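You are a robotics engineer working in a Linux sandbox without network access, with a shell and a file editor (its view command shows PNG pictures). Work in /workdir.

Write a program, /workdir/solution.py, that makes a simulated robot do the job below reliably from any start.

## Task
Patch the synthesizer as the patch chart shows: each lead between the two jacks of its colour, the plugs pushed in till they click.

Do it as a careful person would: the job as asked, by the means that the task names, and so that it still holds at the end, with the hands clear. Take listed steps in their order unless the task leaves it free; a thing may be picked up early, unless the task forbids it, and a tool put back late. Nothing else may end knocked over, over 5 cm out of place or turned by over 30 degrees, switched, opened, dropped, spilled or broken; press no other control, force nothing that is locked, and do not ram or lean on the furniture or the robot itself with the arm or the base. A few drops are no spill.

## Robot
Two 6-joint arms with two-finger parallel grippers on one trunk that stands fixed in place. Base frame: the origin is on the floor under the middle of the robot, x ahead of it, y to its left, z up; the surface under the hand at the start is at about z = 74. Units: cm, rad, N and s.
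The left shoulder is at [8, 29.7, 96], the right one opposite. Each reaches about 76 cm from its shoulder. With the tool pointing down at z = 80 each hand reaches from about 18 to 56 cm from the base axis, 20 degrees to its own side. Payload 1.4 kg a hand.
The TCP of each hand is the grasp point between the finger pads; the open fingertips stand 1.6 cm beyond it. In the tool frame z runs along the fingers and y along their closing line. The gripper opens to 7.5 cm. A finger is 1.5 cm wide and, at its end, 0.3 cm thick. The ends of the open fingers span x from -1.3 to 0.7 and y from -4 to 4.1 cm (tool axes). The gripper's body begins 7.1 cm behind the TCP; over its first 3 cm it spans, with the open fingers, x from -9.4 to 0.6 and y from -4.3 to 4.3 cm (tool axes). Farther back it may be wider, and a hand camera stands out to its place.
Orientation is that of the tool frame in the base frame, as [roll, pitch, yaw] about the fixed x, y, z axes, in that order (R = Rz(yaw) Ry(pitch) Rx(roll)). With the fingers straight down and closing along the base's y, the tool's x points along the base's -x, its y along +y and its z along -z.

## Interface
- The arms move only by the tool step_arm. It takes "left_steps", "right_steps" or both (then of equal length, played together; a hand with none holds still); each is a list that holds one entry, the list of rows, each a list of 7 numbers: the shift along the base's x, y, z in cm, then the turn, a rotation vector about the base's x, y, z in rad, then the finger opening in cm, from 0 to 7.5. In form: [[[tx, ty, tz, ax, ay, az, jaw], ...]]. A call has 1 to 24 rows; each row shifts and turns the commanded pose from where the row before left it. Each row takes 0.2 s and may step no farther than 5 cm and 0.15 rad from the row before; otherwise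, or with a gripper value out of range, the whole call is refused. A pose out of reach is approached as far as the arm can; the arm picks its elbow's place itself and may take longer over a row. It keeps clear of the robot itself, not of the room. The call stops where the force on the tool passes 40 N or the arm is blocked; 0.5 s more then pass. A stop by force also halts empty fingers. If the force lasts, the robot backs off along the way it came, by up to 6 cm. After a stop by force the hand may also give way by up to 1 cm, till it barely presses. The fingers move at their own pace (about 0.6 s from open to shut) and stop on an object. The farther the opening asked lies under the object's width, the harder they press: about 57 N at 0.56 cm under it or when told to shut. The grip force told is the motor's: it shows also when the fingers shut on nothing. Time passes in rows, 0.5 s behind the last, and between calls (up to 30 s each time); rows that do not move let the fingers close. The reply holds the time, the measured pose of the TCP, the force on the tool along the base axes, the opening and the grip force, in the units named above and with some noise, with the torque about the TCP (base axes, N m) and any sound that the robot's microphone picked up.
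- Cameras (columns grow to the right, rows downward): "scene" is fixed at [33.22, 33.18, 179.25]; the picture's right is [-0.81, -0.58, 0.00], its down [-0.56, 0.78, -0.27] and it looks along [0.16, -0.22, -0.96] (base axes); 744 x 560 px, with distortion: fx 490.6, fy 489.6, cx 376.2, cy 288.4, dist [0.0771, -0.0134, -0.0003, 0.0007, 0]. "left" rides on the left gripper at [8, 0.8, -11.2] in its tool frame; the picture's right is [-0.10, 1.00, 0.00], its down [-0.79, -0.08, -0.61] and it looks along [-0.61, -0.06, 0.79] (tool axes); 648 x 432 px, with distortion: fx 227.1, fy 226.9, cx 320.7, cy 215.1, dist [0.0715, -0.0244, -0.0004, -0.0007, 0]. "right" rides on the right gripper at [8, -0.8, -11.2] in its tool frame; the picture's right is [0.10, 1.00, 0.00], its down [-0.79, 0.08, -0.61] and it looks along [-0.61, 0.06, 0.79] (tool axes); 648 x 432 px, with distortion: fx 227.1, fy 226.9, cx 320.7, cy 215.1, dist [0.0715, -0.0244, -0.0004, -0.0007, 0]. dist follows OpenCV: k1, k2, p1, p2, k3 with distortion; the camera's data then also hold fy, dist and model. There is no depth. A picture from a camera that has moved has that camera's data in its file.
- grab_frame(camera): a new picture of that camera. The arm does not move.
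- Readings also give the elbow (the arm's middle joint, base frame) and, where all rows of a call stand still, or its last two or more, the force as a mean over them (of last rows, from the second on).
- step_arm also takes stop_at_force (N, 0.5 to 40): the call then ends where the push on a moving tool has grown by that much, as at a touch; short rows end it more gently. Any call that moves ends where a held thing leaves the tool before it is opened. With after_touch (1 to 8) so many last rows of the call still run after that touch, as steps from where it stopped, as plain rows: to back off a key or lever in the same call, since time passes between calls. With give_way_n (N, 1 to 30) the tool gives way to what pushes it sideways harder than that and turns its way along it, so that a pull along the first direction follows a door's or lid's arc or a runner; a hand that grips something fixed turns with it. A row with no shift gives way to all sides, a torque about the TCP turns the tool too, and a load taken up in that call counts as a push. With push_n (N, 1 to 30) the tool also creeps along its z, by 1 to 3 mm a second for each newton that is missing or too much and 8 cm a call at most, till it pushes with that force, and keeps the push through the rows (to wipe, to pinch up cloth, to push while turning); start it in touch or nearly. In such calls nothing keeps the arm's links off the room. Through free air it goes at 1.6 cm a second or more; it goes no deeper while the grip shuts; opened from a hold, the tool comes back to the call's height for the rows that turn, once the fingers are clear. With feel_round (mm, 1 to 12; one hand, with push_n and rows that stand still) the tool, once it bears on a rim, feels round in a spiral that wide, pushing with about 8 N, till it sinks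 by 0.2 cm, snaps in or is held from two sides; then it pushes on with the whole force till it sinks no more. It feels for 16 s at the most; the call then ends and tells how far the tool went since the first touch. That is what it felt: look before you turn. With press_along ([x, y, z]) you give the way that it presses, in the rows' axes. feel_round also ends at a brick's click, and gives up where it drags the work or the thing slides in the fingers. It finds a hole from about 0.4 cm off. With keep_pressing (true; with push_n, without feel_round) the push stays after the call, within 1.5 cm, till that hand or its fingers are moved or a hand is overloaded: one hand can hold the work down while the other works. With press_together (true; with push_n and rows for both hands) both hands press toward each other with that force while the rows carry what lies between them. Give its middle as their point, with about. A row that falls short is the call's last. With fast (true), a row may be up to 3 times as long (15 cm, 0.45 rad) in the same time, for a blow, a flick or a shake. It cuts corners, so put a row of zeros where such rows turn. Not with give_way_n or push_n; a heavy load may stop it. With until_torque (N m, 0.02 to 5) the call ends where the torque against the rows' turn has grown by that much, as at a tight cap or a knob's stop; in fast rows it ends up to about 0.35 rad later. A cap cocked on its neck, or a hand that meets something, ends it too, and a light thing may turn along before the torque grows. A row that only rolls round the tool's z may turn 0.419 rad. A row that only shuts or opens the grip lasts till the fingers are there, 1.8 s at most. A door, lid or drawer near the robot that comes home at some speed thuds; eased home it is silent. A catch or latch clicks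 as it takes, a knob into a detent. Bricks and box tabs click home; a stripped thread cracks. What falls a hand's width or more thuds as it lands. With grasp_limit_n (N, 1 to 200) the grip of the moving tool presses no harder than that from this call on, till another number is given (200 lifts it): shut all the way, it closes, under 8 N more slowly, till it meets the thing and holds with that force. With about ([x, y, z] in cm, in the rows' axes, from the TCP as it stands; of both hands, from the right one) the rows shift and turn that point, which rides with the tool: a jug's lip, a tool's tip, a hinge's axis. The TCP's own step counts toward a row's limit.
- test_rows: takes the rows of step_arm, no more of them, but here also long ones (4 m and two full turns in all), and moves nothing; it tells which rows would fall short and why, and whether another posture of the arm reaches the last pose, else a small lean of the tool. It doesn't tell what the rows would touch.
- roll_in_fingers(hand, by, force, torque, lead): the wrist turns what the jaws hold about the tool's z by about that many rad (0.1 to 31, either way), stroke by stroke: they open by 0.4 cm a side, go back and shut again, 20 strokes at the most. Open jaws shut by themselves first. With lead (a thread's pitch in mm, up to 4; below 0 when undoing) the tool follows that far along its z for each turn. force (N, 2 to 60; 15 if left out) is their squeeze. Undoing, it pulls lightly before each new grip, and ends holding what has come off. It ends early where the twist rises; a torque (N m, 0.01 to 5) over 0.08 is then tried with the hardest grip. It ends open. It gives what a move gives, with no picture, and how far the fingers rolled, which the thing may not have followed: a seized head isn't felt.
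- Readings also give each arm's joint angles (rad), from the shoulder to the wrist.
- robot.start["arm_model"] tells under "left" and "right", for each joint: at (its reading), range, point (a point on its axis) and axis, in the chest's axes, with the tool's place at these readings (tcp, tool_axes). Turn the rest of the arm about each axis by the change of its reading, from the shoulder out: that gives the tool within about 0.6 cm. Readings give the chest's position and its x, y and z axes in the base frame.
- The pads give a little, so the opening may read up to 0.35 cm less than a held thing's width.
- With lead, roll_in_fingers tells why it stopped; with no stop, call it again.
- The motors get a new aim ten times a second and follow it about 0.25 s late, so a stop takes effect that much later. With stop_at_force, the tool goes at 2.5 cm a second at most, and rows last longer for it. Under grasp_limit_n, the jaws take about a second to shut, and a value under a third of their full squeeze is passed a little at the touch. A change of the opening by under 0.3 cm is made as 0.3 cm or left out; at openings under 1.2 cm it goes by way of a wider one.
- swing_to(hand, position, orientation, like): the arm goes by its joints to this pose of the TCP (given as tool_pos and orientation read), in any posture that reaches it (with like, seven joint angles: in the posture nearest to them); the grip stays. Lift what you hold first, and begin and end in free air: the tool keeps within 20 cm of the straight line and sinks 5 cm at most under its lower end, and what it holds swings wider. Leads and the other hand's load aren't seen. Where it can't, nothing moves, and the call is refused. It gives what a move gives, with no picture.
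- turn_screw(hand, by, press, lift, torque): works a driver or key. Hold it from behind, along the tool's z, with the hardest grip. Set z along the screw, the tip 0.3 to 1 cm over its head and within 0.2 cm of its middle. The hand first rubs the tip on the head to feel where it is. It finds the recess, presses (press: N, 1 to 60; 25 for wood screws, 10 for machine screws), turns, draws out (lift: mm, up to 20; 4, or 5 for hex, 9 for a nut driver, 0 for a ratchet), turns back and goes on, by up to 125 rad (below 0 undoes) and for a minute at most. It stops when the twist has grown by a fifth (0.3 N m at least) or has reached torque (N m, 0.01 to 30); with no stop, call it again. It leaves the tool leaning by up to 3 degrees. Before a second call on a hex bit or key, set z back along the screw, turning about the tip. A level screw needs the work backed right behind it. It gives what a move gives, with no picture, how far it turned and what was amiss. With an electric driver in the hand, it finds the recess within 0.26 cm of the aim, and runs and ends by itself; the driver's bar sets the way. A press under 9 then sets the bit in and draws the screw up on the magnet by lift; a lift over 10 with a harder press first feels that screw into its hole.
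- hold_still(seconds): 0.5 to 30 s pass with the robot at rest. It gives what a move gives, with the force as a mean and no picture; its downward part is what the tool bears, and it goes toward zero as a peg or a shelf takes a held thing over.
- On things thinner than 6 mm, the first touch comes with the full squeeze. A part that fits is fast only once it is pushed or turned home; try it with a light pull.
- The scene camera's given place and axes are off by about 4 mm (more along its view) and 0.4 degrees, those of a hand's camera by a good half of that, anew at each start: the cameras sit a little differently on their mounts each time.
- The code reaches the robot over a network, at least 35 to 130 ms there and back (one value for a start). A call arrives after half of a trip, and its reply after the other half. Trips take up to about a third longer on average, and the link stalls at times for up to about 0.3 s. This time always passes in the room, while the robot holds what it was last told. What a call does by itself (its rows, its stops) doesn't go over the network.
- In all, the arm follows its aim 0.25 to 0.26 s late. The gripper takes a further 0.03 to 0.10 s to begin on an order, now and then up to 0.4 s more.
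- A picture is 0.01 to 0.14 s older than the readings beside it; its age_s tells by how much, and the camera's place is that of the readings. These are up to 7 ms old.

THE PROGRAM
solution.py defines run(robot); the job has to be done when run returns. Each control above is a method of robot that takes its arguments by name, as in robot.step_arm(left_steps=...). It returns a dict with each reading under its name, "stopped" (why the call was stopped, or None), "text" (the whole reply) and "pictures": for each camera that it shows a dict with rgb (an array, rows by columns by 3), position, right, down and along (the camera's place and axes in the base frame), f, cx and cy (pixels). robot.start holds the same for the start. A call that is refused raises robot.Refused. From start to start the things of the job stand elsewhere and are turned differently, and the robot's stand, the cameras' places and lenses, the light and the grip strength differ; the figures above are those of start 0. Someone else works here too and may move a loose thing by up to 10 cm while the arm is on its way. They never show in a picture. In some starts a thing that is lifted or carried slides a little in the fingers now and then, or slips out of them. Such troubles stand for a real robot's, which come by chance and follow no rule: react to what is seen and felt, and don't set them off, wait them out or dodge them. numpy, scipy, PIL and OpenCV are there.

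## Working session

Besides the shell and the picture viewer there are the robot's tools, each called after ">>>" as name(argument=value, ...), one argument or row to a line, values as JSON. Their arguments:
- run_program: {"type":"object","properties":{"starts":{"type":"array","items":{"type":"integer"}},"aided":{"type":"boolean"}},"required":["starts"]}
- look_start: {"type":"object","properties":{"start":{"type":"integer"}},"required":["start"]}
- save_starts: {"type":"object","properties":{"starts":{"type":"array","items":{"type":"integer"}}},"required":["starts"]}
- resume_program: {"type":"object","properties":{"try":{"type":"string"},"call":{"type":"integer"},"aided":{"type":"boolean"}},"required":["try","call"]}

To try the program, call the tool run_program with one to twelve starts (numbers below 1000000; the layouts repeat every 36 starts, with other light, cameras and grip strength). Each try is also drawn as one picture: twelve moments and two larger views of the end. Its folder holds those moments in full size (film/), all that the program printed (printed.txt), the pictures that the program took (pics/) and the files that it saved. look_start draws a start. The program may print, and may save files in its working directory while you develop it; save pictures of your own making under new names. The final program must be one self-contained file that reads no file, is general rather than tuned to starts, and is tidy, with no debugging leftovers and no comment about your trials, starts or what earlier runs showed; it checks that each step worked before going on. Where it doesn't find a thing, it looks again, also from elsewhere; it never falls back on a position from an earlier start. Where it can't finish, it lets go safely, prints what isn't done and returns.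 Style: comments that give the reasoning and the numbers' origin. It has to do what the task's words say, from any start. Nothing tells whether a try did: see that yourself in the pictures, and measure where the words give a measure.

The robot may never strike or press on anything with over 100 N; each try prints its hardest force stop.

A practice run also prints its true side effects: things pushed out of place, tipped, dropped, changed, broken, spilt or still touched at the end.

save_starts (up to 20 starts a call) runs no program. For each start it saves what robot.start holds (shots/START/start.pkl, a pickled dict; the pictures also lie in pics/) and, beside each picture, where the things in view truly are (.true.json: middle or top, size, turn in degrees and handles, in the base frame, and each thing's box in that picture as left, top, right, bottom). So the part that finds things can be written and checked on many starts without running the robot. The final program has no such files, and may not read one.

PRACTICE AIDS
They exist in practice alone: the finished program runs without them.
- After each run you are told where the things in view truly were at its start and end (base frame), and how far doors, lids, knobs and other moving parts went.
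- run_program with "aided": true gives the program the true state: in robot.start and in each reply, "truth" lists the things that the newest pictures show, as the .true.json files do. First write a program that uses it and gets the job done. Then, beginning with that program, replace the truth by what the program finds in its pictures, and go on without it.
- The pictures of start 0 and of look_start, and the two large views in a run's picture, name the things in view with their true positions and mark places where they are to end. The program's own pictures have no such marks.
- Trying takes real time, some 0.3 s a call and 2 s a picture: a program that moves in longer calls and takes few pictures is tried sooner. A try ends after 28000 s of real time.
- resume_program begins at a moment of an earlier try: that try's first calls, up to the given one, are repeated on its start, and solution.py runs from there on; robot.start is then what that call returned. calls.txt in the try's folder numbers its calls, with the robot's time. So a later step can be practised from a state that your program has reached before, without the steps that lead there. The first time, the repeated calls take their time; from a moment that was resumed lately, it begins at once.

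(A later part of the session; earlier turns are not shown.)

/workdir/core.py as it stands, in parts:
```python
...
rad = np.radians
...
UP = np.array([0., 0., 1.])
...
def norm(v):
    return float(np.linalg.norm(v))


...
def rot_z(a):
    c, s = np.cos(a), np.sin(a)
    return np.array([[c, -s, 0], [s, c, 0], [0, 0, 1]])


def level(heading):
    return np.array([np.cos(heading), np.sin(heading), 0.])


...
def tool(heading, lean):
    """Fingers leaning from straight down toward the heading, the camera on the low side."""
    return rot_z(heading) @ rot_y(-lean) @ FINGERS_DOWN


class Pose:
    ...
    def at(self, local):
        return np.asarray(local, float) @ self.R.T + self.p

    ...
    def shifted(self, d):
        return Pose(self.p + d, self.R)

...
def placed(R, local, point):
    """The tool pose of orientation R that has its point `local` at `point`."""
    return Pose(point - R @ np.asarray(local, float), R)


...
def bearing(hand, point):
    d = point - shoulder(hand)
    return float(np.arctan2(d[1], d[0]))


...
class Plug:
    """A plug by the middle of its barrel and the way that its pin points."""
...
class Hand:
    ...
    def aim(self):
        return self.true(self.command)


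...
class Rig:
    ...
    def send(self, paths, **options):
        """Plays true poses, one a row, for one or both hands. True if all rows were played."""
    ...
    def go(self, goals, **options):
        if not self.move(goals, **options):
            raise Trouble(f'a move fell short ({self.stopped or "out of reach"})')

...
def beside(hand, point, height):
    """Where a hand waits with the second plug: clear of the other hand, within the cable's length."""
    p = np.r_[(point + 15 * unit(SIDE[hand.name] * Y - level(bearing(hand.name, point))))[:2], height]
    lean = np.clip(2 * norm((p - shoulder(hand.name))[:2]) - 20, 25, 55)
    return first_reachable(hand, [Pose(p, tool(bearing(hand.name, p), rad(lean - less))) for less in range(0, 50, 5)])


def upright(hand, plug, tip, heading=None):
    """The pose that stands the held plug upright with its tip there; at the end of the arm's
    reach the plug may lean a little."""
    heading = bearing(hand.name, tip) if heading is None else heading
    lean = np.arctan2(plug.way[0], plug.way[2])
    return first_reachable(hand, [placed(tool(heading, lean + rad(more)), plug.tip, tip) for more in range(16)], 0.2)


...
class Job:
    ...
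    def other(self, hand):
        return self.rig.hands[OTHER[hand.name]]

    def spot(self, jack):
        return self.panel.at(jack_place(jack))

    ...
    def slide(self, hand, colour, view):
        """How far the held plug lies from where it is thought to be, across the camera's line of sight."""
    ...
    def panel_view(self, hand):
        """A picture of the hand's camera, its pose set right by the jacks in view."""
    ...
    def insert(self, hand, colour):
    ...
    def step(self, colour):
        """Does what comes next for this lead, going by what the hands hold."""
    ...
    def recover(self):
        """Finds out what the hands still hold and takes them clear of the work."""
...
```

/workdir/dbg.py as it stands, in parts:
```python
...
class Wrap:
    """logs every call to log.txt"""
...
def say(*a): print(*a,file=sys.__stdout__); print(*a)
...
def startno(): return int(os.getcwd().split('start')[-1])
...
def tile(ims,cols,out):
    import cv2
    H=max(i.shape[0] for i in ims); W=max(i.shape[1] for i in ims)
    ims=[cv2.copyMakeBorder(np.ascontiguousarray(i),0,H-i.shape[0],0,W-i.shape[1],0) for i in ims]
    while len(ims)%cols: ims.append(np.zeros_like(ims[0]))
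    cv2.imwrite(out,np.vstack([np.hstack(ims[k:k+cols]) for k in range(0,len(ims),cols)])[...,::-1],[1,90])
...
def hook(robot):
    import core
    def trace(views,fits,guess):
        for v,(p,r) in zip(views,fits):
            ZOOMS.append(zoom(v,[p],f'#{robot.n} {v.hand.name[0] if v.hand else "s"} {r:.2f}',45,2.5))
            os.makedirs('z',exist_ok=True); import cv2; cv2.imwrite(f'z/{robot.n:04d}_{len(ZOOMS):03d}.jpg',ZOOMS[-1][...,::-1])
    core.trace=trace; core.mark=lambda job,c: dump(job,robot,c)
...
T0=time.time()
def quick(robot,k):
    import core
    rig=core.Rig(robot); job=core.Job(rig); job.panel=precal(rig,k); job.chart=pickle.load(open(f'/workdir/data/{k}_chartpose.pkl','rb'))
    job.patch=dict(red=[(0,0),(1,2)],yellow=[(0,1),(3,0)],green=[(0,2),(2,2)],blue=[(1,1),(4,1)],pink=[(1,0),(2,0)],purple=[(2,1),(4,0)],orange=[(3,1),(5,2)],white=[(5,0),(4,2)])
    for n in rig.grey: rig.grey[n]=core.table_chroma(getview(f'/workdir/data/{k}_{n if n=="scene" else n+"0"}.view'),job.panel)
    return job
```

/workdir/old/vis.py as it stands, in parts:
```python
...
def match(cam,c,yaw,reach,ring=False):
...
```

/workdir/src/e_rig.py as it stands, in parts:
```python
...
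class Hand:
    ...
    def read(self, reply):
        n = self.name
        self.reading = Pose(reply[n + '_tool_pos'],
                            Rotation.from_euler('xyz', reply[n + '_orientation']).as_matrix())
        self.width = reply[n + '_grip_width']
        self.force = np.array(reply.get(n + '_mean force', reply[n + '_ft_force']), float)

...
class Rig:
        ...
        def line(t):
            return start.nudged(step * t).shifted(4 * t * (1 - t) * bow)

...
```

```bash
cd /workdir; cat > x3.py <<'E'
import re,sys,glob,cv2,numpy as np
from dbg import tile
ims=[]
for d in sys.argv[1:]:
    L=open(d+'/log.txt').read().split('\n')
    for i,l in enumerate(L):
        m=re.match(r'  #(\d+) grab',l)
        if m: n=int(m.group(1))
        if l.startswith('touch'): last=(n,l)
        if l.startswith('pushed ') and 'again' not in l:
            f=sorted(glob.glob(d+'/z/%04d_*.jpg'%last[0]))[-1]; im=cv2.imread(f)[...,::-1].copy()
            cv2.putText(im,d[-2:]+' h'+last[1].split()[3]+' '+l.split()[1],(3,220),0,0.45,(255,255,0),1); ims.append(im)
tile(ims[:30],6,'v/a.jpg')
E
python3 x3.py runs/024_start{1,5,11,7}
```

```text
(no output)
```

View /workdir/v/a.jpg

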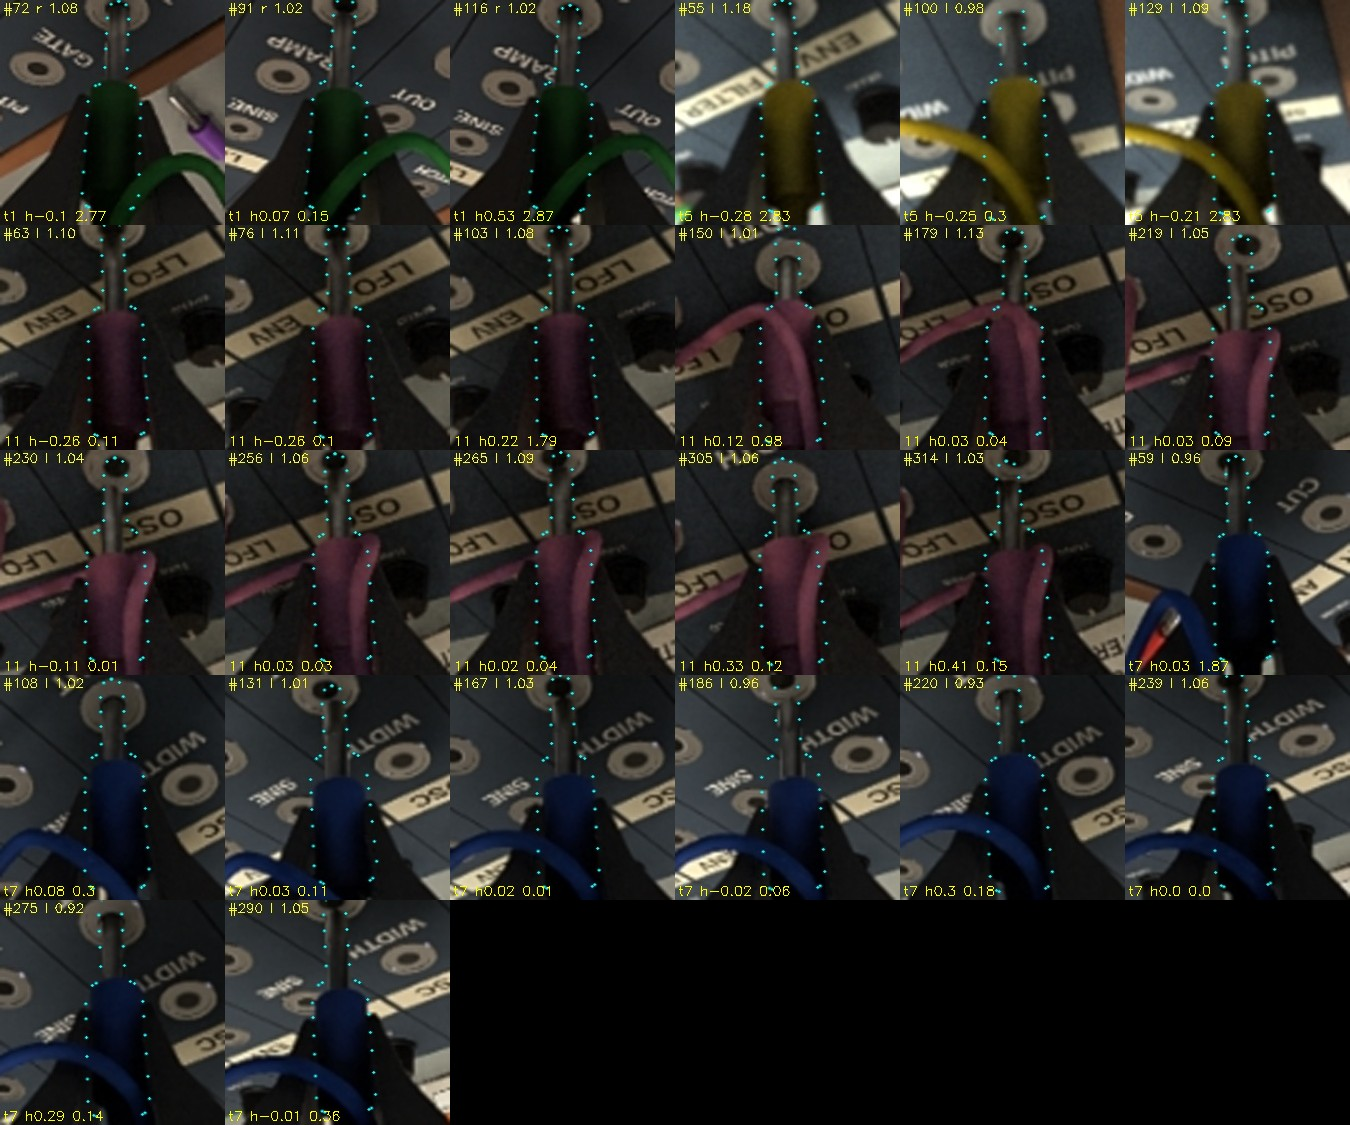

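```bash
cd /workdir; cat > x3.py <<'E'
import re,sys,glob,cv2,numpy as np
from dbg import tile
ims=[]
for d in sys.argv[1:]:
    fs=sorted(glob.glob(d+'/z/*.jpg')); L=open(d+'/log.txt').read().split('\n'); ns=[]
    for l in L:
        m=re.match(r'  #(\d+) grab',l)
        if m: n=int(m.group(1))
        if l.startswith(('in holder','slide')): ns.append(n)
        if l.startswith('locate') and not ns: ns.append(n)
    out=sorted(glob.glob(d+'/z/%04d_*.jpg'%ns[0]))[:2]+sorted(glob.glob(d+'/z/%04d_*.jpg'%ns[1]))+sorted(glob.glob(d+'/z/%04d_*.jpg'%ns[2]))+sorted(glob.glob(d+'/z/%04d_*.jpg'%ns[3]))[:1]
    ims+=[cv2.imread(f)[...,::-1] for f in out]
tile(ims[:36],6,'v/a.jpg')
E
python3 x3.py runs/024_start{0,2,4,6,8,10}
```

```text
(no output)
```

View /workdir/v/a.jpg

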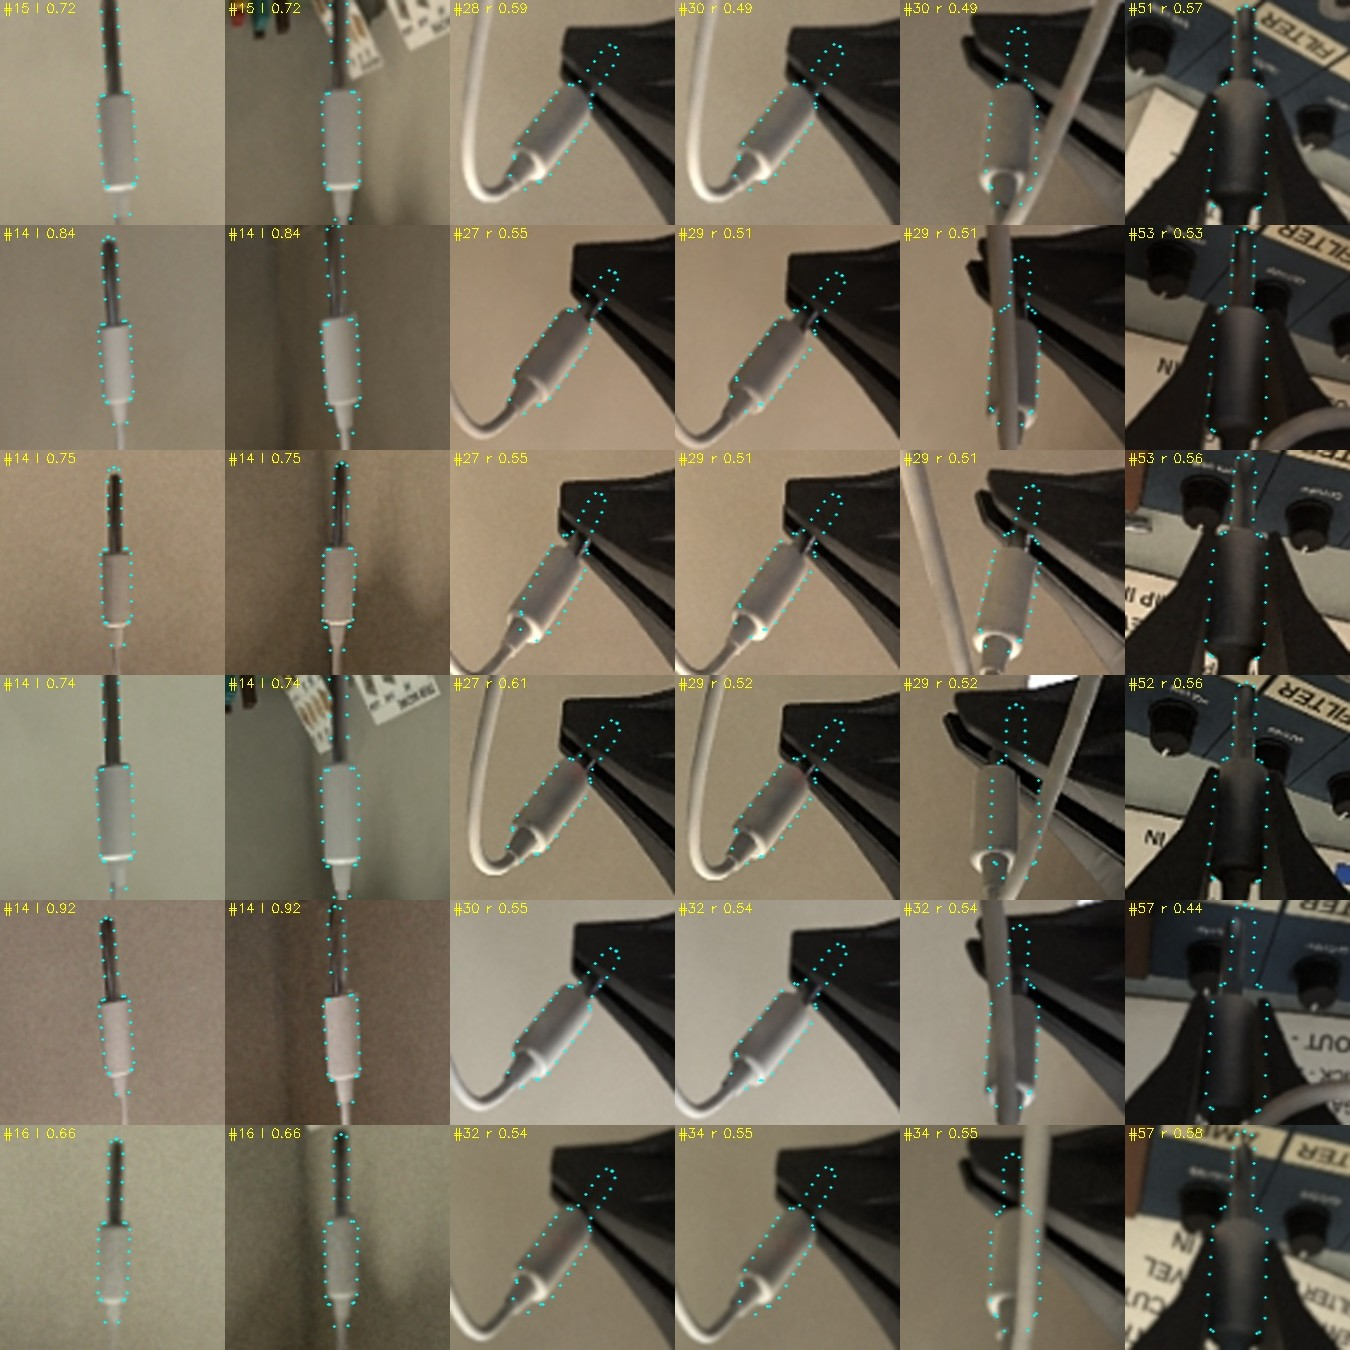

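```bash
cd /workdir; cat > solution.py <<'E'
import sys; sys.path.insert(0,'/workdir')
from dbg import *
from core import *
FIRST='green green red red yellow yellow blue blue purple purple pink pink'.split()
def run(robot):
    k=startno(); robot=Wrap(robot); hook(robot); job=quick(robot,k); rig=job.rig; colour=FIRST[k]
    while sorted(str(h.hold) for h in job.hands)!=['barrel','pin']:
        try: core_mark(job,colour); job.step(colour)
        except Trouble as e:
            say(e); job.troubles+=1; job.recover()
            if job.troubles>1: return
    core_mark(job,colour)
    hand=[h for h in job.hands if h.hold=='barrel'][0]; helper=job.other(hand)
    jack=job.patch[colour][k%2]; spot=job.spot(jack); heading=bearing(hand.name,spot); R=rot_z(heading)
    rig.go({hand: Pose(spot + 45 * UP - 4 * level(heading), tool(heading, rad(80))), helper: beside(helper, spot, 113)})
    rig.go({hand: placed(tool(heading, rad(50)), hand.plug.tip, spot + 17 * UP), helper: beside(helper, spot, 103)})
    rig.go({hand: upright(hand, hand.plug, spot + 9 * UP), helper: beside(helper, spot, 96)})
    rig.go({hand: upright(hand, hand.plug, spot + 2.5 * UP)}, speed=10)
    view=job.panel_view(hand); sl=job.slide(hand,colour,view); hand.plug=Plug(hand.plug.middle+sl*Y,hand.plug.way)
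    rng=np.random.default_rng(k); F=(5,10,18)[k%3]
    for n in range(20):
        off=np.r_[rng.uniform(-1,1,2)*[0.35,0.22],0.5]*([1,1,1] if n else [0,0,1]); pt=spot+R@off
        for i in range(2):
            e=pt-view.tool.at(hand.plug.tip)
            if i and norm(e[:2])<0.12 and abs(e[2])<0.3: break
            rig.go({hand:hand.aim.shifted(e)},speed=4); view=job.panel_view(hand)
        hov=(view.tool.at(hand.plug.tip)-spot)@R; t=robot.t
        rig.send({hand:[hand.aim]*6},push_n=F,press_along=[0,0,-1]); h=rig.heard; t=robot.t-t
        view=job.panel_view(hand); land=(view.tool.at(hand.plug.tip)-spot)@R
        print('PECK',F,off[:2],hov,land,'%.1f'%t,round(hand.force[2]),h)
        if land[2]<-0.4:
            rig.go({hand:hand.aim.shifted((0.8-land[2])*UP)},speed=4); view=job.panel_view(hand)
        if n%5==4: job.slide(hand,colour,view)
    say('done',robot.t,round(time.time()-T0))
import core
def core_mark(job,c): core.mark(job,c)
E
```

```text
(no output)
```

>>> run_program(
  starts=[0,1,2,3,4,5,6,7,8,9,10,11],
)

```text
start 0: the program ran to its end; ended at 183 s after 201 calls; force stops 0; side effects: patch green plug b is still touched; patch green plug a is still touched; patch green lead is still touched; picture: runs/025_start0/film.png
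truly, at the start (base frame, cm): red patch lead middle [48.6, -35.2, 74.3]; red plug middle [45.8, -26.0, 74.7], turned -27.0 degrees; red plug middle [49.9, -25.7, 74.7], turned -56.0 degrees; yellow patch lead middle [42.4, 32.2, 74.3]; yellow plug middle [38.0, 23.0, 74.7], turned -39.0 degrees; yellow plug middle [42.0, 22.0, 74.7], turned -95.0 degrees; green patch lead middle [67.8, -30.3, 74.3]; green plug middle [63.2, -21.3, 74.7], turned -14.0 degrees; green plug middle [67.3, -20.2, 74.7], turned -57.0 degrees; blue patch lead middle [27.7, 27.2, 74.3]; blue plug middle [26.3, 17.2, 74.7], turned -74.0 degrees; blue plug middle [30.5, 17.5, 74.7], turned -17.0 degrees; pink patch lead middle [39.9, -32.1, 74.3]; pink plug middle [37.7, -22.1, 74.7], turned -26.0 degrees; pink plug middle [41.9, -22.1, 74.7], turned -30.0 degrees; purple patch lead middle [48.9, 34.4, 74.3]
truly, at the end (base frame, cm): red patch lead middle [48.6, -35.2, 74.3]; red plug middle [45.8, -26.0, 74.7], turned -27.0 degrees; red plug middle [49.9, -25.7, 74.7], turned -56.0 degrees; yellow patch lead middle [42.4, 32.2, 74.3]; yellow plug middle [38.0, 23.0, 74.7], turned -39.0 degrees; yellow plug middle [42.0, 22.0, 74.7], turned -95.0 degrees; green patch lead middle [44.6, 15.4, 87.9]; green plug middle [39.7, 23.4, 95.6], turned -97.0 degrees; green plug middle [44.7, 11.6, 83.6], turned 39.0 degrees; blue patch lead middle [27.7, 27.2, 74.3]; blue plug middle [26.3, 17.2, 74.7], turned -74.0 degrees; blue plug middle [30.5, 17.5, 74.7], turned -17.0 degrees; pink patch lead middle [39.9, -32.1, 74.3]; pink plug middle [37.7, -22.1, 74.7], turned -26.0 degrees; pink plug middle [41.9, -22.1, 74.7], turned -30.0 degrees; purple patch lead middle [48.9, 34.4, 74.3]
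done 182.5 793

start 1: the program ran to its end; ended at 173 s after 173 calls; force stops 0; side effects: patch green plug b is still touched; patch green plug a is still touched; patch green lead is still touched; picture: runs/025_start1/film.png
truly, at the start (base frame, cm): red patch lead middle [43.4, -50.8, 74.4]; red plug middle [42.9, -41.2, 74.7], turned -57.0 degrees; red plug middle [47.1, -41.1, 74.7], turned -19.0 degrees; yellow patch lead middle [34.8, 15.8, 74.3]; yellow plug middle [32.2, 5.9, 74.7], turned 2.0 degrees; yellow plug middle [36.5, 5.9, 74.7], turned -171.0 degrees; green patch lead middle [55.6, -51.0, 74.3]; green plug middle [52.6, -41.3, 74.7], turned -24.0 degrees; green plug middle [56.8, -40.9, 74.7], turned -67.0 degrees; blue patch lead middle [31.5, 3.6, 74.3]; blue plug middle [25.4, -4.5, 74.7], turned -82.0 degrees; blue plug middle [29.1, -6.3, 74.7], turned -46.0 degrees; pink patch lead middle [36.9, -50.6, 74.3]; pink plug middle [33.3, -41.1, 74.7], turned -17.0 degrees; pink plug middle [37.4, -40.5, 74.7], turned -18.0 degrees; purple patch lead middle [46.5, 16.5, 74.3]
truly, at the end (base frame, cm): red patch lead middle [43.4, -50.8, 74.4]; red plug middle [42.9, -41.2, 74.7], turned -57.0 degrees; red plug middle [47.1, -41.1, 74.7], turned -19.0 degrees; yellow patch lead middle [34.8, 15.8, 74.3]; yellow plug middle [32.2, 5.9, 74.7], turned 2.0 degrees; yellow plug middle [36.5, 5.9, 74.7], turned -171.0 degrees; green patch lead middle [36.2, -9.9, 92.3]; green plug middle [34.3, -2.2, 98.3], turned -141.0 degrees; green plug middle [38.4, -14.4, 82.8], turned 20.0 degrees; blue patch lead middle [31.5, 3.6, 74.3]; blue plug middle [25.4, -4.5, 74.7], turned -82.0 degrees; blue plug middle [29.1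, -6.3, 74.7], turned -46.0 degrees; pink patch lead middle [36.9, -50.6, 74.3]; pink plug middle [33.3, -41.1, 74.7], turned -17.0 degrees; pink plug middle [37.4, -40.5, 74.7], turned -18.0 degrees; purple patch lead middle [46.5, 16.5, 74.3]
done 173.3 708

start 2: the program ran to its end; ended at 170 s after 175 calls; force stops 0; side effects: patch red plug a is still touched; patch red plug b is still touched; patch red lead is still touched; picture: runs/025_start2/film.png
truly, at the start (base frame, cm): red patch lead middle [47.5, -32.6, 74.3]; red plug middle [45.0, -22.8, 74.7], turned -121.0 degrees; red plug middle [49.2, -22.6, 74.7], turned -22.0 degrees; yellow patch lead middle [38.9, 29.7, 74.3]; yellow plug middle [37.0, 19.7, 74.7], turned -23.0 degrees; yellow plug middle [41.2, 19.8, 74.7], turned -79.0 degrees; green patch lead middle [55.4, -31.0, 74.3]; green plug middle [53.0, -21.1, 74.7], turned -28.0 degrees; green plug middle [57.2, -20.9, 74.7], turned -71.0 degrees; blue patch lead middle [28.4, 32.6, 74.3]; blue plug middle [26.3, 22.7, 74.7], turned -78.0 degrees; blue plug middle [30.5, 22.7, 74.7], turned -21.0 degrees; pink patch lead middle [37.2, -32.0, 74.3]; pink plug middle [36.7, -21.9, 74.7], turned -38.0 degrees; pink plug middle [40.9, -22.6, 74.7], turned -33.0 degrees; purple patch lead middle [48.6, 31.5, 74.3]
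truly, at the end (base frame, cm): red patch lead middle [43.5, 13.9, 91.6]; red plug middle [45.3, 9.6, 82.7], turned -34.0 degrees; red plug middle [40.2, 21.5, 97.6], turned -107.0 degrees; yellow patch lead middle [38.9, 29.7, 74.3]; yellow plug middle [37.0, 19.7, 74.7], turned -23.0 degrees; yellow plug middle [41.2, 19.8, 74.7], turned -79.0 degrees; green patch lead middle [55.6, -30.9, 74.3]; green plug middle [53.0, -21.1, 74.7], turned -8.0 degrees; green plug middle [57.2, -20.9, 74.7], turned -24.0 degrees; blue patch lead middle [28.4, 32.6, 74.3]; blue plug middle [26.3, 22.7, 74.7], turned -78.0 degrees; blue plug middle [30.5, 22.7, 74.7], turned -21.0 degrees; pink patch lead middle [37.2, -32.0, 74.3]; pink plug middle [36.7, -21.9, 74.7], turned -38.0 degrees; pink plug middle [40.9, -22.6, 74.7], turned -33.0 degrees; purple patch lead middle [48.6, 31.5, 74.3]
done 169.3 665

start 3: the program ran to its end; ended at 209 s after 208 calls; force stops 0; side effects: patch red plug b is still touched; patch red plug a is still touched; patch red lead is still touched; picture: runs/025_start3/film.png
truly, at the start (base frame, cm): red patch lead middle [50.2, -32.3, 74.4]; red plug middle [47.8, -22.2, 74.7], turned -175.0 degrees; red plug middle [51.6, -22.5, 74.7], turned 177.0 degrees; yellow patch lead middle [40.2, 33.7, 74.3]; yellow plug middle [38.9, 23.6, 74.7], turned -21.0 degrees; yellow plug middle [43.0, 23.9, 74.7], turned -76.0 degrees; green patch lead middle [55.4, -32.4, 74.6]; green plug middle [56.3, -22.5, 74.7], turned 164.0 degrees; green plug middle [60.3, -23.2, 74.7], turned 164.0 degrees; blue patch lead middle [33.4, 27.5, 74.3]; blue plug middle [31.0, 17.6, 74.7], turned -80.0 degrees; blue plug middle [35.2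, 17.5, 74.7], turned -23.0 degrees; pink patch lead middle [40.9, -32.3, 74.3]; pink plug middle [38.4, -22.5, 74.7], turned -28.0 degrees; pink plug middle [42.6, -22.3, 74.7], turned -23.0 degrees; purple patch lead middle [50.4, 35.0, 74.3]
truly, at the end (base frame, cm): red patch lead middle [39.4, 1.5, 93.7]; red plug middle [38.5, -7.2, 97.5], turned 89.0 degrees; red plug middle [42.2, 4.5, 83.4], turned -83.0 degrees; yellow patch lead middle [40.2, 33.7, 74.3]; yellow plug middle [38.9, 23.6, 74.7], turned -21.0 degrees; yellow plug middle [43.0, 23.9, 74.7], turned -76.0 degrees; green patch lead middle [51.9, -28.4, 74.3]; green plug middle [57.0, -19.6, 74.7], turned -66.0 degrees; green plug middle [60.2, -22.6, 74.7], turned -174.0 degrees; blue patch lead middle [33.4, 27.5, 74.3]; blue plug middle [31.0, 17.6, 74.7], turned -80.0 degrees; blue plug middle [35.2, 17.5, 74.7], turned -23.0 degrees; pink patch lead middle [40.9, -32.3, 74.3]; pink plug middle [38.4, -22.5, 74.7], turned -28.0 degrees; pink plug middle [42.6, -22.3, 74.7], turned -23.0 degrees; purple patch lead middle [50.4, 35.0, 74.3]
done 208.9 917

start 4: the program ran to its end; ended at 168 s after 183 calls; force stops 0; side effects: patch yellow plug a is still touched; patch yellow plug b is still touched; patch yellow lead is still touched; picture: runs/025_start4/film.png
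truly, at the start (base frame, cm): red patch lead middle [48.6, -41.9, 75.1]; red plug middle [48.2, -32.0, 74.7], turned 10.0 degrees; red plug middle [51.9, -33.1, 74.7], turned -24.0 degrees; yellow patch lead middle [41.2, 27.4, 74.3]; yellow plug middle [38.3, 17.6, 74.7], turned -30.0 degrees; yellow plug middle [42.5, 17.2, 74.7], turned -85.0 degrees; green patch lead middle [66.1, -29.5, 74.3]; green plug middle [62.3, -20.0, 74.7], turned -19.0 degrees; green plug middle [66.4, -19.3, 74.7], turned -62.0 degrees; blue patch lead middle [30.0, 24.1, 74.3]; blue plug middle [29.1, 14.0, 74.7], turned -72.0 degrees; blue plug middle [33.3, 14.5, 74.7], turned -15.0 degrees; pink patch lead middle [40.8, -38.2, 74.3]; pink plug middle [37.6, -28.5, 74.7], turned -114.0 degrees; pink plug middle [41.9, -28.2, 74.7], turned -16.0 degrees; purple patch lead middle [50.5, 27.2, 74.3]
truly, at the end (base frame, cm): red patch lead middle [48.6, -41.9, 75.1]; red plug middle [48.2, -32.0, 74.7], turned 10.0 degrees; red plug middle [51.9, -33.1, 74.7], turned -24.0 degrees; yellow patch lead middle [41.2, 1.7, 93.1]; yellow plug middle [43.4, 5.4, 83.0], turned -129.0 degrees; yellow plug middle [39.7, -6.4, 97.6], turned -57.0 degrees; green patch lead middle [66.1, -29.5, 74.3]; green plug middle [62.3, -20.0, 74.7], turned -19.0 degrees; green plug middle [66.4, -19.3, 74.7], turned -62.0 degrees; blue patch lead middle [30.0, 24.1, 74.3]; blue plug middle [29.1, 14.0, 74.7], turned -72.0 degrees; blue plug middle [33.3, 14.5, 74.7], turned -15.0 degrees; pink patch lead middle [40.8, -38.2, 74.3]; pink plug middle [37.6, -28.5, 74.7], turned -114.0 degrees; pink plug middle [41.9, -28.2, 74.7], turned -16.0 degrees; purple patch lead middle [50.5, 27.2, 74.3]
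done 167.5 677

start 5: the program ran to its end; ended at 175 s after 193 calls; force stops 0; side effects: patch yellow plug b is still touched; patch yellow plug a is still touched; patch yellow lead is still touched; picture: runs/025_start5/film.png
truly, at the start (base frame, cm): red patch lead middle [54.0, -30.5, 74.3]; red plug middle [51.3, -21.6, 74.7], turned -15.0 degrees; red plug middle [55.5, -21.0, 74.7], turned -13.0 degrees; yellow patch lead middle [40.4, 23.9, 74.3]; yellow plug middle [34.3, 15.7, 74.7], turned -64.0 degrees; yellow plug middle [38.2, 13.9, 74.7], turned -160.0 degrees; green patch lead middle [65.5, -26.3, 74.3]; green plug middle [66.9, -16.3, 74.7], turned -49.0 degrees; green plug middle [70.9, -17.7, 74.7], turned -92.0 degrees; blue patch lead middle [32.6, 40.8, 74.3]; blue plug middle [34.8, 30.9, 74.7], turned -36.0 degrees; blue plug middle [38.6, 32.6, 74.7], turned 2.0 degrees; pink patch lead middle [44.1, -31.0, 74.3]; pink plug middle [42.9, -21.0, 74.7], turned -46.0 degrees; pink plug middle [46.9, -22.0, 74.7], turned -161.0 degrees; purple patch lead middle [47.2, 38.3, 74.3]
truly, at the end (base frame, cm): red patch lead middle [54.0, -30.5, 74.3]; red plug middle [51.3, -21.6, 74.7], turned -15.0 degrees; red plug middle [55.5, -21.0, 74.7], turned -13.0 degrees; yellow patch lead middle [51.8, -2.3, 92.8]; yellow plug middle [49.3, -9.5, 98.4], turned -57.0 degrees; yellow plug middle [54.3, 2.6, 83.2], turned 144.0 degrees; green patch lead middle [65.5, -26.3, 74.3]; green plug middle [66.9, -16.3, 74.7], turned -49.0 degrees; green plug middle [70.9, -17.7, 74.7], turned -92.0 degrees; blue plug middle [34.8, 30.9, 74.7], turned -36.0 degrees; pink patch lead middle [44.1, -31.0, 74.3]; pink plug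 middle [42.9, -21.0, 74.7], turned -46.0 degrees; pink plug middle [46.9, -22.0, 74.7], turned -161.0 degrees; purple patch lead middle [47.2, 38.3, 74.3]; purple plug middle [45.4, 28.4, 74.7], turned -21.0 degrees; purple plug middle [49.0, 28.2, 74.7], turned -142.0 degrees
done 174.8 726

start 6: the program ran to its end; ended at 155 s after 171 calls; force stops 0; side effects: patch blue plug a is still touched; patch blue plug b is still touched; patch blue lead is still touched; picture: runs/025_start6/film.png
truly, at the start (base frame, cm): red patch lead middle [49.0, -34.6, 74.3]; red plug middle [46.6, -25.2, 74.7], turned -16.0 degrees; red plug middle [50.8, -24.8, 74.7], turned -14.0 degrees; yellow patch lead middle [39.7, 35.4, 74.3]; yellow plug middle [38.5, 25.3, 74.7], turned -23.0 degrees; yellow plug middle [42.7, 25.7, 74.7], turned -67.0 degrees; green patch lead middle [56.2, -33.1, 74.3]; green plug middle [55.5, -23.0, 74.7], turned -35.0 degrees; green plug middle [59.7, -23.5, 74.7], turned -79.0 degrees; blue patch lead middle [31.2, 34.5, 74.3]; blue plug middle [29.5, 24.5, 74.7], turned -77.0 degrees; blue plug middle [33.7, 24.6, 74.7], turned -20.0 degrees; pink patch lead middle [39.1, -36.1, 74.3]; pink plug middle [36.5, -26.6, 74.7], turned -22.0 degrees; pink plug middle [40.6, -26.7, 74.7], turned -140.0 degrees; purple patch lead middle [49.2, 32.0, 74.3]
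truly, at the end (base frame, cm): red patch lead middle [49.0, -34.6, 74.3]; red plug middle [46.6, -25.2, 74.7], turned -16.0 degrees; red plug middle [50.8, -24.8, 74.7], turned -14.0 degrees; yellow patch lead middle [39.7, 35.4, 74.3]; yellow plug middle [38.5, 25.3, 74.7], turned -21.0 degrees; yellow plug middle [42.7, 25.7, 74.7], turned -89.0 degrees; green patch lead middle [56.2, -33.1, 74.3]; green plug middle [55.5, -23.0, 74.7], turned -35.0 degrees; green plug middle [59.7, -23.5, 74.7], turned -79.0 degrees; blue patch lead middle [41.9, 1.9, 93.0]; blue plug middle [43.9, 5.7, 82.7], turned -116.0 degrees; blue plug middle [40.6, -6.0, 97.5], turned -59.0 degrees; pink patch lead middle [39.1, -36.1, 74.3]; pink plug middle [36.5, -26.6, 74.7], turned -22.0 degrees; pink plug middle [40.6, -26.7, 74.7], turned -140.0 degrees; purple patch lead middle [49.2, 32.0, 74.3]
done 155.2 619

start 7: the program ran to its end; ended at 166 s after 175 calls; force stops 0; side effects: patch blue plug a is still touched; patch blue plug b is still touched; patch blue lead is still touched; picture: runs/025_start7/film.png
truly, at the start (base frame, cm): red patch lead middle [44.2, -35.7, 74.3]; red plug middle [41.5, -27.0, 74.7], turned -13.0 degrees; red plug middle [45.7, -26.3, 74.7], turned -9.0 degrees; yellow patch lead middle [31.7, 29.6, 74.3]; yellow plug middle [32.0, 19.4, 74.7], turned -10.0 degrees; yellow plug middle [36.1, 20.4, 74.7], turned -76.0 degrees; green patch lead middle [58.8, -24.1, 74.3]; green plug middle [57.9, -14.0, 74.7], turned -36.0 degrees; green plug middle [62.1, -14.5, 74.7], turned -79.0 degrees; blue patch lead middle [36.4, 40.7, 74.3]; blue plug middle [34.7, 30.8, 74.7], turned -159.0 degrees; blue plug middle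 [38.8, 30.9, 74.7], turned -4.0 degrees; pink patch lead middle [33.9, -34.1, 74.3]; pink plug middle [32.7, -24.0, 74.7], turned -35.0 degrees; pink plug middle [36.9, -24.4, 74.7], turned -30.0 degrees; purple patch lead middle [46.9, 28.6, 74.3]
truly, at the end (base frame, cm): red patch lead middle [44.2, -35.7, 74.3]; red plug middle [41.5, -27.0, 74.7], turned -13.0 degrees; red plug middle [45.7, -26.3, 74.7], turned -9.0 degrees; yellow patch lead middle [31.7, 29.6, 74.3]; yellow plug middle [32.0, 19.4, 74.7], turned -24.0 degrees; yellow plug middle [36.1, 20.4, 74.7], turned -41.0 degrees; green patch lead middle [58.8, -24.1, 74.3]; green plug middle [57.9, -14.0, 74.7], turned -36.0 degrees; green plug middle [62.1, -14.5, 74.7], turned -79.0 degrees; blue patch lead middle [37.1, -12.6, 90.4]; blue plug middle [38.2, -8.8, 82.8], turned -146.0 degrees; blue plug middle [34.5, -20.6, 96.8], turned -70.0 degrees; pink patch lead middle [33.9, -34.1, 74.3]; pink plug middle [32.7, -24.0, 74.7], turned -35.0 degrees; pink plug middle [36.9, -24.4, 74.7], turned -30.0 degrees; purple patch lead middle [46.9, 28.6, 74.3]
done 165.8 658

start 8: the program ran to its end; ended at 207 s after 186 calls; force stops 0; side effects: patch purple plug a is still touched; patch purple plug b is still touched; patch purple lead is still touched; picture: runs/025_start8/film.png
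truly, at the start (base frame, cm): red patch lead middle [47.8, -37.8, 74.3]; red plug middle [47.1, -27.6, 74.7], turned -129.0 degrees; red plug middle [51.2, -28.2, 74.7], turned -33.0 degrees; yellow patch lead middle [38.7, 29.1, 74.3]; yellow plug middle [38.3, 19.0, 74.7], turned -15.0 degrees; yellow plug middle [42.4, 19.7, 74.7], turned -71.0 degrees; green patch lead middle [60.7, -37.4, 74.3]; green plug middle [59.1, -27.3, 74.7], turned -32.0 degrees; green plug middle [63.3, -27.5, 74.7], turned -75.0 degrees; blue patch lead middle [30.0, 29.6, 74.3]; blue plug middle [26.7, 20.0, 74.7], turned -85.0 degrees; blue plug middle [30.9, 19.5, 74.7], turned -28.0 degrees; pink patch lead middle [41.7, -38.4, 74.3]; pink plug middle [37.8, -29.0, 74.7], turned -17.0 degrees; pink plug middle [42.0, -28.2, 74.7], turned -20.0 degrees; purple patch lead middle [48.1, 30.3, 74.3]
truly, at the end (base frame, cm): red patch lead middle [47.8, -37.8, 74.3]; red plug middle [47.1, -27.6, 74.7], turned -129.0 degrees; red plug middle [51.2, -28.2, 74.7], turned -33.0 degrees; yellow patch lead middle [38.7, 29.1, 74.3]; yellow plug middle [38.3, 19.0, 74.7], turned -15.0 degrees; yellow plug middle [42.4, 19.7, 74.7], turned -71.0 degrees; green patch lead middle [60.7, -37.4, 74.3]; green plug middle [59.1, -27.3, 74.7], turned -32.0 degrees; green plug middle [63.3, -27.5, 74.7], turned -75.0 degrees; blue patch lead middle [30.0, 29.6, 74.3]; blue plug middle [26.7, 20.0, 74.7], turned -85.0 degrees; blue plug middle [30.9, 19.5, 74.7], turned -28.0 degrees; pink patch lead middle [41.7, -38.4, 74.3]; pink plug middle [37.8, -29.0, 74.7], turned -17.0 degrees; pink plug middle [42.0, -28.2, 74.7], turned -20.0 degrees; purple patch lead middle [47.5, -0.7, 87.8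]
done 206.8 810

start 9: the program ran to its end; ended at 164 s after 172 calls; force stops 0; side effects: patch purple plug b is still touched; patch purple plug a is still touched; patch purple lead is still touched; picture: runs/025_start9/film.png
truly, at the start (base frame, cm): red patch lead middle [43.8, -29.4, 74.3]; red plug middle [41.1, -19.8, 74.7], turned -14.0 degrees; red plug middle [45.3, -19.4, 74.7], turned -12.0 degrees; yellow patch lead middle [33.0, 39.3, 74.7]; yellow plug middle [31.2, 29.6, 74.8], turned 0.0 degrees; yellow plug middle [35.1, 29.7, 74.7], turned 16.0 degrees; green patch lead middle [50.9, -25.8, 74.3]; green plug middle [48.6, -15.8, 74.7], turned -27.0 degrees; green plug middle [52.8, -15.8, 74.7], turned -72.0 degrees; blue patch lead middle [22.1, 31.8, 74.3]; blue plug middle [22.7, 21.7, 74.7], turned -63.0 degrees; blue plug middle [26.7, 22.8, 74.7], turned -7.0 degrees; pink patch lead middle [36.2, -27.4, 74.3]; pink plug middle [32.3, -18.0, 74.7], turned -25.0 degrees; pink plug middle [36.4, -17.2, 74.7], turned -15.0 degrees; purple patch lead middle [44.3, 36.5, 74.3]
truly, at the end (base frame, cm): red patch lead middle [43.8, -29.4, 74.3]; red plug middle [41.1, -19.8, 74.7], turned -14.0 degrees; red plug middle [45.3, -19.4, 74.7], turned -12.0 degrees; yellow patch lead middle [33.0, 39.3, 74.7]; yellow plug middle [31.2, 29.6, 74.8], turned 0.0 degrees; yellow plug middle [35.1, 29.7, 74.7], turned 16.0 degrees; green patch lead middle [50.9, -25.8, 74.3]; green plug middle [48.6, -15.8, 74.7], turned -27.0 degrees; green plug middle [52.8, -15.8, 74.7], turned -72.0 degrees; blue patch lead middle [22.1, 31.8, 74.3]; blue plug middle [22.7, 21.7, 74.7], turned -63.0 degrees; blue plug middle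 [26.7, 22.8, 74.7], turned -7.0 degrees; pink patch lead middle [36.2, -27.4, 74.3]; pink plug middle [32.3, -18.0, 74.7], turned -25.0 degrees; pink plug middle [36.4, -17.2, 74.7], turned -15.0 degrees; purple patch lead middle [42.9, -3.8, 87.9]
done 163.9 694

start 10: the program ran to its end; ended at 191 s after 195 calls; force stops 0; side effects: patch pink plug a is still touched; patch pink plug b is still touched; patch pink lead is still touched; picture: runs/025_start10/film.png
truly, at the start (base frame, cm): red patch lead middle [43.4, -45.1, 74.3]; red plug middle [40.7, -35.6, 74.7], turned -36.0 degrees; red plug middle [44.9, -35.6, 74.7], turned -85.0 degrees; yellow patch lead middle [34.2, 23.5, 74.3]; yellow plug middle [31.7, 13.6, 74.7], turned -27.0 degrees; yellow plug middle [35.9, 13.4, 74.7], turned -83.0 degrees; green patch lead middle [52.3, -47.4, 74.3]; green plug middle [50.2, -37.4, 74.7], turned -30.0 degrees; green plug middle [54.4, -37.4, 74.7], turned -72.0 degrees; blue patch lead middle [25.9, 21.2, 74.3]; blue plug middle [24.0, 11.2, 74.7], turned -77.0 degrees; blue plug middle [28.2, 11.3, 74.7], turned -20.0 degrees; pink patch lead middle [24.4, -32.4, 74.3]; pink plug middle [24.6, -22.2, 74.7], turned -61.0 degrees; pink plug middle [28.7, -23.2, 74.7], turned -47.0 degrees; purple patch lead middle [42.3, 19.6, 74.3]
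truly, at the end (base frame, cm): yellow patch lead middle [34.2, 23.5, 74.3]; yellow plug middle [31.7, 13.6, 74.7], turned -27.0 degrees; yellow plug middle [35.9, 13.4, 74.7], turned -83.0 degrees; green plug middle [54.4, -37.4, 74.7], turned -72.0 degrees; blue patch lead middle [25.9, 21.2, 74.3]; blue plug middle [24.0, 11.2, 74.7], turned -77.0 degrees; blue plug middle [28.2, 11.3, 74.7], turned -20.0 degrees; pink patch lead middle [45.1, -0.6, 93.2]; pink plug middle [47.0, -4.5, 83.6], turned -56.0 degrees; pink plug middle [43.3, 7.0, 97.6], turned -122.0 degrees; purple patch lead middle [42.3, 19.6, 74.3]; purple plug middle [41.8, 9.4, 74.7], turned -16.0 degrees; purple plug middle [45.9, 10.1, 74.7], turned -71.0 degrees; orange patch lead middle [50.6, 21.5, 74.3]; orange plug middle [50.5, 11.3, 74.7], turned -13.0 degrees; orange plug middle [54.6, 12.1, 74.7], turned -69.0 degrees
done 190.7 786

start 11: the program ran to its end; ended at 166 s after 180 calls; force stops 0; side effects: patch pink plug b is still touched; patch pink plug a is still touched; patch pink lead is still touched; picture: runs/025_start11/film.png
truly, at the start (base frame, cm): red patch lead middle [46.4, -26.3, 74.3]; red plug middle [45.1, -16.2, 74.7], turned -128.0 degrees; red plug middle [49.3, -16.6, 74.7], turned -28.0 degrees; yellow patch lead middle [40.3, 36.5, 74.3]; yellow plug middle [38.1, 26.4, 74.7], turned -88.0 degrees; yellow plug middle [42.4, 26.7, 74.7], turned -20.0 degrees; green patch lead middle [54.7, -26.3, 74.3]; green plug middle [53.6, -16.2, 74.7], turned -35.0 degrees; green plug middle [57.8, -16.6, 74.7], turned -78.0 degrees; blue patch lead middle [32.3, 29.1, 74.3]; blue plug middle [28.5, 19.7, 74.7], turned -89.0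 degrees; blue plug middle [32.6, 19.0, 74.7], turned -32.0 degrees; pink patch lead middle [35.4, -15.6, 74.3]; pink plug middle [28.6, -8.0, 74.7], turned 2.0 degrees; pink plug middle [32.2, -5.9, 74.7], turned 6.0 degrees; purple patch lead middle [47.4, 40.1, 74.3]
truly, at the end (base frame, cm): red patch lead middle [46.4, -26.3, 74.3]; red plug middle [45.1, -16.2, 74.7], turned -128.0 degrees; red plug middle [49.3, -16.6, 74.7], turned -28.0 degrees; yellow patch lead middle [40.3, 36.5, 74.3]; yellow plug middle [38.1, 26.4, 74.7], turned -88.0 degrees; green patch lead middle [54.7, -26.3, 74.3]; green plug middle [53.6, -16.2, 74.7], turned -35.0 degrees; green plug middle [57.8, -16.6, 74.7], turned -78.0 degrees; blue patch lead middle [32.3, 29.1, 74.3]; blue plug middle [28.5, 19.7, 74.7], turned -89.0 degrees; blue plug middle [32.6, 19.0, 74.7], turned -32.0 degrees; pink patch lead middle [46.4, 2.7, 92.8]; pink plug middle [44.0, -4.5, 98.4], turned 180.0 degrees; pink plug middle [47.9, 7.6, 82.7], turned -36.0 degrees; purple patch lead middle [47.4, 40.1, 74.3]; purple plug middle [47.0, 30.1, 74.7], turned -158.0 degrees
done 165.8 668
```

```bash
cd /workdir; cat > x4.py <<'E'
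import re,sys,glob,cv2,numpy as np
from dbg import tile
V=lambda s: np.array([float(x) for x in s.split()])
ims=[]
for k in range(12):
    im=np.full((300,400,3),255,np.uint8); P=lambda p:(int(200+p[0]*300),int(150-p[1]*300))
    for g in np.arange(-0.6,0.61,0.1): cv2.line(im,P((g,-1)),P((g,1)),(220,220,220) if abs(g)>.01 else (120,120,120)); cv2.line(im,P((-1,g)),P((1,g)),(220,220,220) if abs(g)>.01 else (120,120,120))
    sl=[];F=0
    for l in open(f'runs/025_start{k}/log.txt'):
        if l.startswith('slide'): sl.append(V(re.findall(r'\[([^]]*)\]',l)[0])[:2])
        if l.startswith('PECK'):
            off,hov,land=[V(x) for x in re.findall(r'\[([^]]*)\]',l)]; F=l.split()[1]
            col=(0,160,0) if land[2]<-0.5 else (255,0,0)
            cv2.circle(im,P(hov),4,col,-1); cv2.line(im,P(hov),P(land),col); cv2.putText(im,'%.1f'%land[2]+('s' if 'snap' in l else ''),P(land),0,0.35,(0,0,0))
    cv2.putText(im,f'{k} F{F}',(3,14),0,0.5,(0,0,255)); ims.append(im); print(k,F,*sl)
tile(ims,3,'v/a.jpg')
E
python3 x4.py; grep PECK runs/025_start2/log.txt
```

```text
0 5 [-0.31  0.03] [-0.21  0.05] [-0.09  0.1 ] [-0.2   0.06] [-0.15  0.06]
1 10 [-0.06  0.05] [-0.05  0.02] [0.11 0.08] [0.03 0.02] [0.12 0.08]
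2 18 [-0.08  0.05] [-0.12  0.  ] [-0.08  0.03] [-0.07  0.04] [-0.07  0.03]
3 5 [-0.03 -0.04] [-0.01  0.  ] [0.   0.01] [-0.05 -0.02] [-0.  0.]
4 10 [0.09 0.15] [0.14 0.02] [0.12 0.01] [0.1 0. ] [ 0.17 -0.01]
5 18 [-0.39 -0.13] [-0.41  0.02] [-0.4  0. ] [-0.41  0.02] [-0.38 -0.  ]
6 5 [0.12 0.16] [ 0.26 -0.04] [ 0.14 -0.03] [ 0.15 -0.05] [ 0.15 -0.06]
7 10 [-0.07  0.11] [-0.03 -0.02] [-0.05 -0.  ] [0.03 0.02] [ 0.21 -0.01]
8 18 [-0.07 -0.04] [-0.03 -0.01] [-0.02 -0.03] [-0.05  0.01] [-0.07 -0.03]
9 5 [-0.11 -0.02] [-0.1  -0.06] [-0.1  -0.06] [-0.11 -0.05] [-0.11 -0.06]
10 10 [-0.31  0.08] [-0.38  0.01] [-0.33  0.02] [-0.33  0.01] [-0.38  0.02]
11 18 [ 0.07 -0.01] [ 0.1  -0.03] [ 0.12 -0.06] [0.13 0.  ] [ 0.12 -0.07]
PECK 18 [-0. -0.] [ 0.1  -0.03  0.57] [ 0.18 -0.04  0.05] 2.0 14 
PECK 18 [ 0.22 -0.18] [ 0.19 -0.04  0.04] [ 0.32 -0.04  0.03] 2.0 17 
PECK 18 [0.07 0.1 ] [ 0.31 -0.04  0.04] [ 0.32 -0.04  0.03] 1.9 17 
PECK 18 [-0.22 -0.2 ] [ 0.32 -0.04  0.06] [ 0.32 -0.04  0.05] 2.0 16 
PECK 18 [-0.16  0.07] [ 0.33 -0.03  0.03] [ 0.33 -0.02  0.02] 2.0 16 
PECK 18 [ 0.04 -0.15] [-0.19  0.03 -0.24] [-0.1   0.05 -0.99] 2.0 13 
PECK 18 [-0.05  0.07] [-1.41  0.    0.18] [-1.36 -0.02 -0.05] 1.9 15 
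PECK 18 [-0.05  0.06] [-0.91 -0.03 -0.08] [-0.46 -0.02 -0.15] 2.0 17 
PECK 18 [0.33 0.08] [ 0.62  0.02 -0.29] [ 0.79  0.02 -0.29] 2.0 16 
PECK 18 [-0.08 -0.14] [ 0.34 -0.03 -0.16] [ 0.58  0.02 -0.7 ] 2.0 11 
PECK 18 [-0.11  0.  ] [-0.31 -0.03  0.67] [-0.32 -0.01 -0.2 ] 2.0 11 
PECK 18 [0.27 0.12] [ 0.1  -0.06 -0.06] [ 0.58  0.02 -0.71] 1.9 13 
PECK 18 [-0.13  0.19] [-0.58  0.24  0.4 ] [-0.43  0.24 -0.16] 2.0 12 
PECK 18 [-0.02  0.09] [-0.28  0.22 -0.17] [ 0.1   0.19 -0.07] 2.0 16 
PECK 18 [-0.27 -0.17] [ 0.12  0.2  -0.07] [ 0.13  0.2  -0.08] 1.9 16 
PECK 18 [-0.21  0.17] [ 0.14  0.21 -0.07] [ 0.15  0.21 -0.07] 2.0 16 
PECK 18 [0.13 0.15] [-0.04  0.   -0.13] [-0.04  0.   -0.13] 2.0 17 
PECK 18 [ 0.1  -0.04] [-0.16 -0.16 -0.15] [-0.14 -0.16 -0.18] 2.0 17 
PECK 18 [0.01 0.04] [-0.13 -0.17 -0.16] [-0.11 -0.17 -0.18] 1.9 16 
PECK 18 [ 0.25 -0.03] [-0.1  -0.17 -0.17] [-0.08 -0.17 -0.21] 2.0 17 
```

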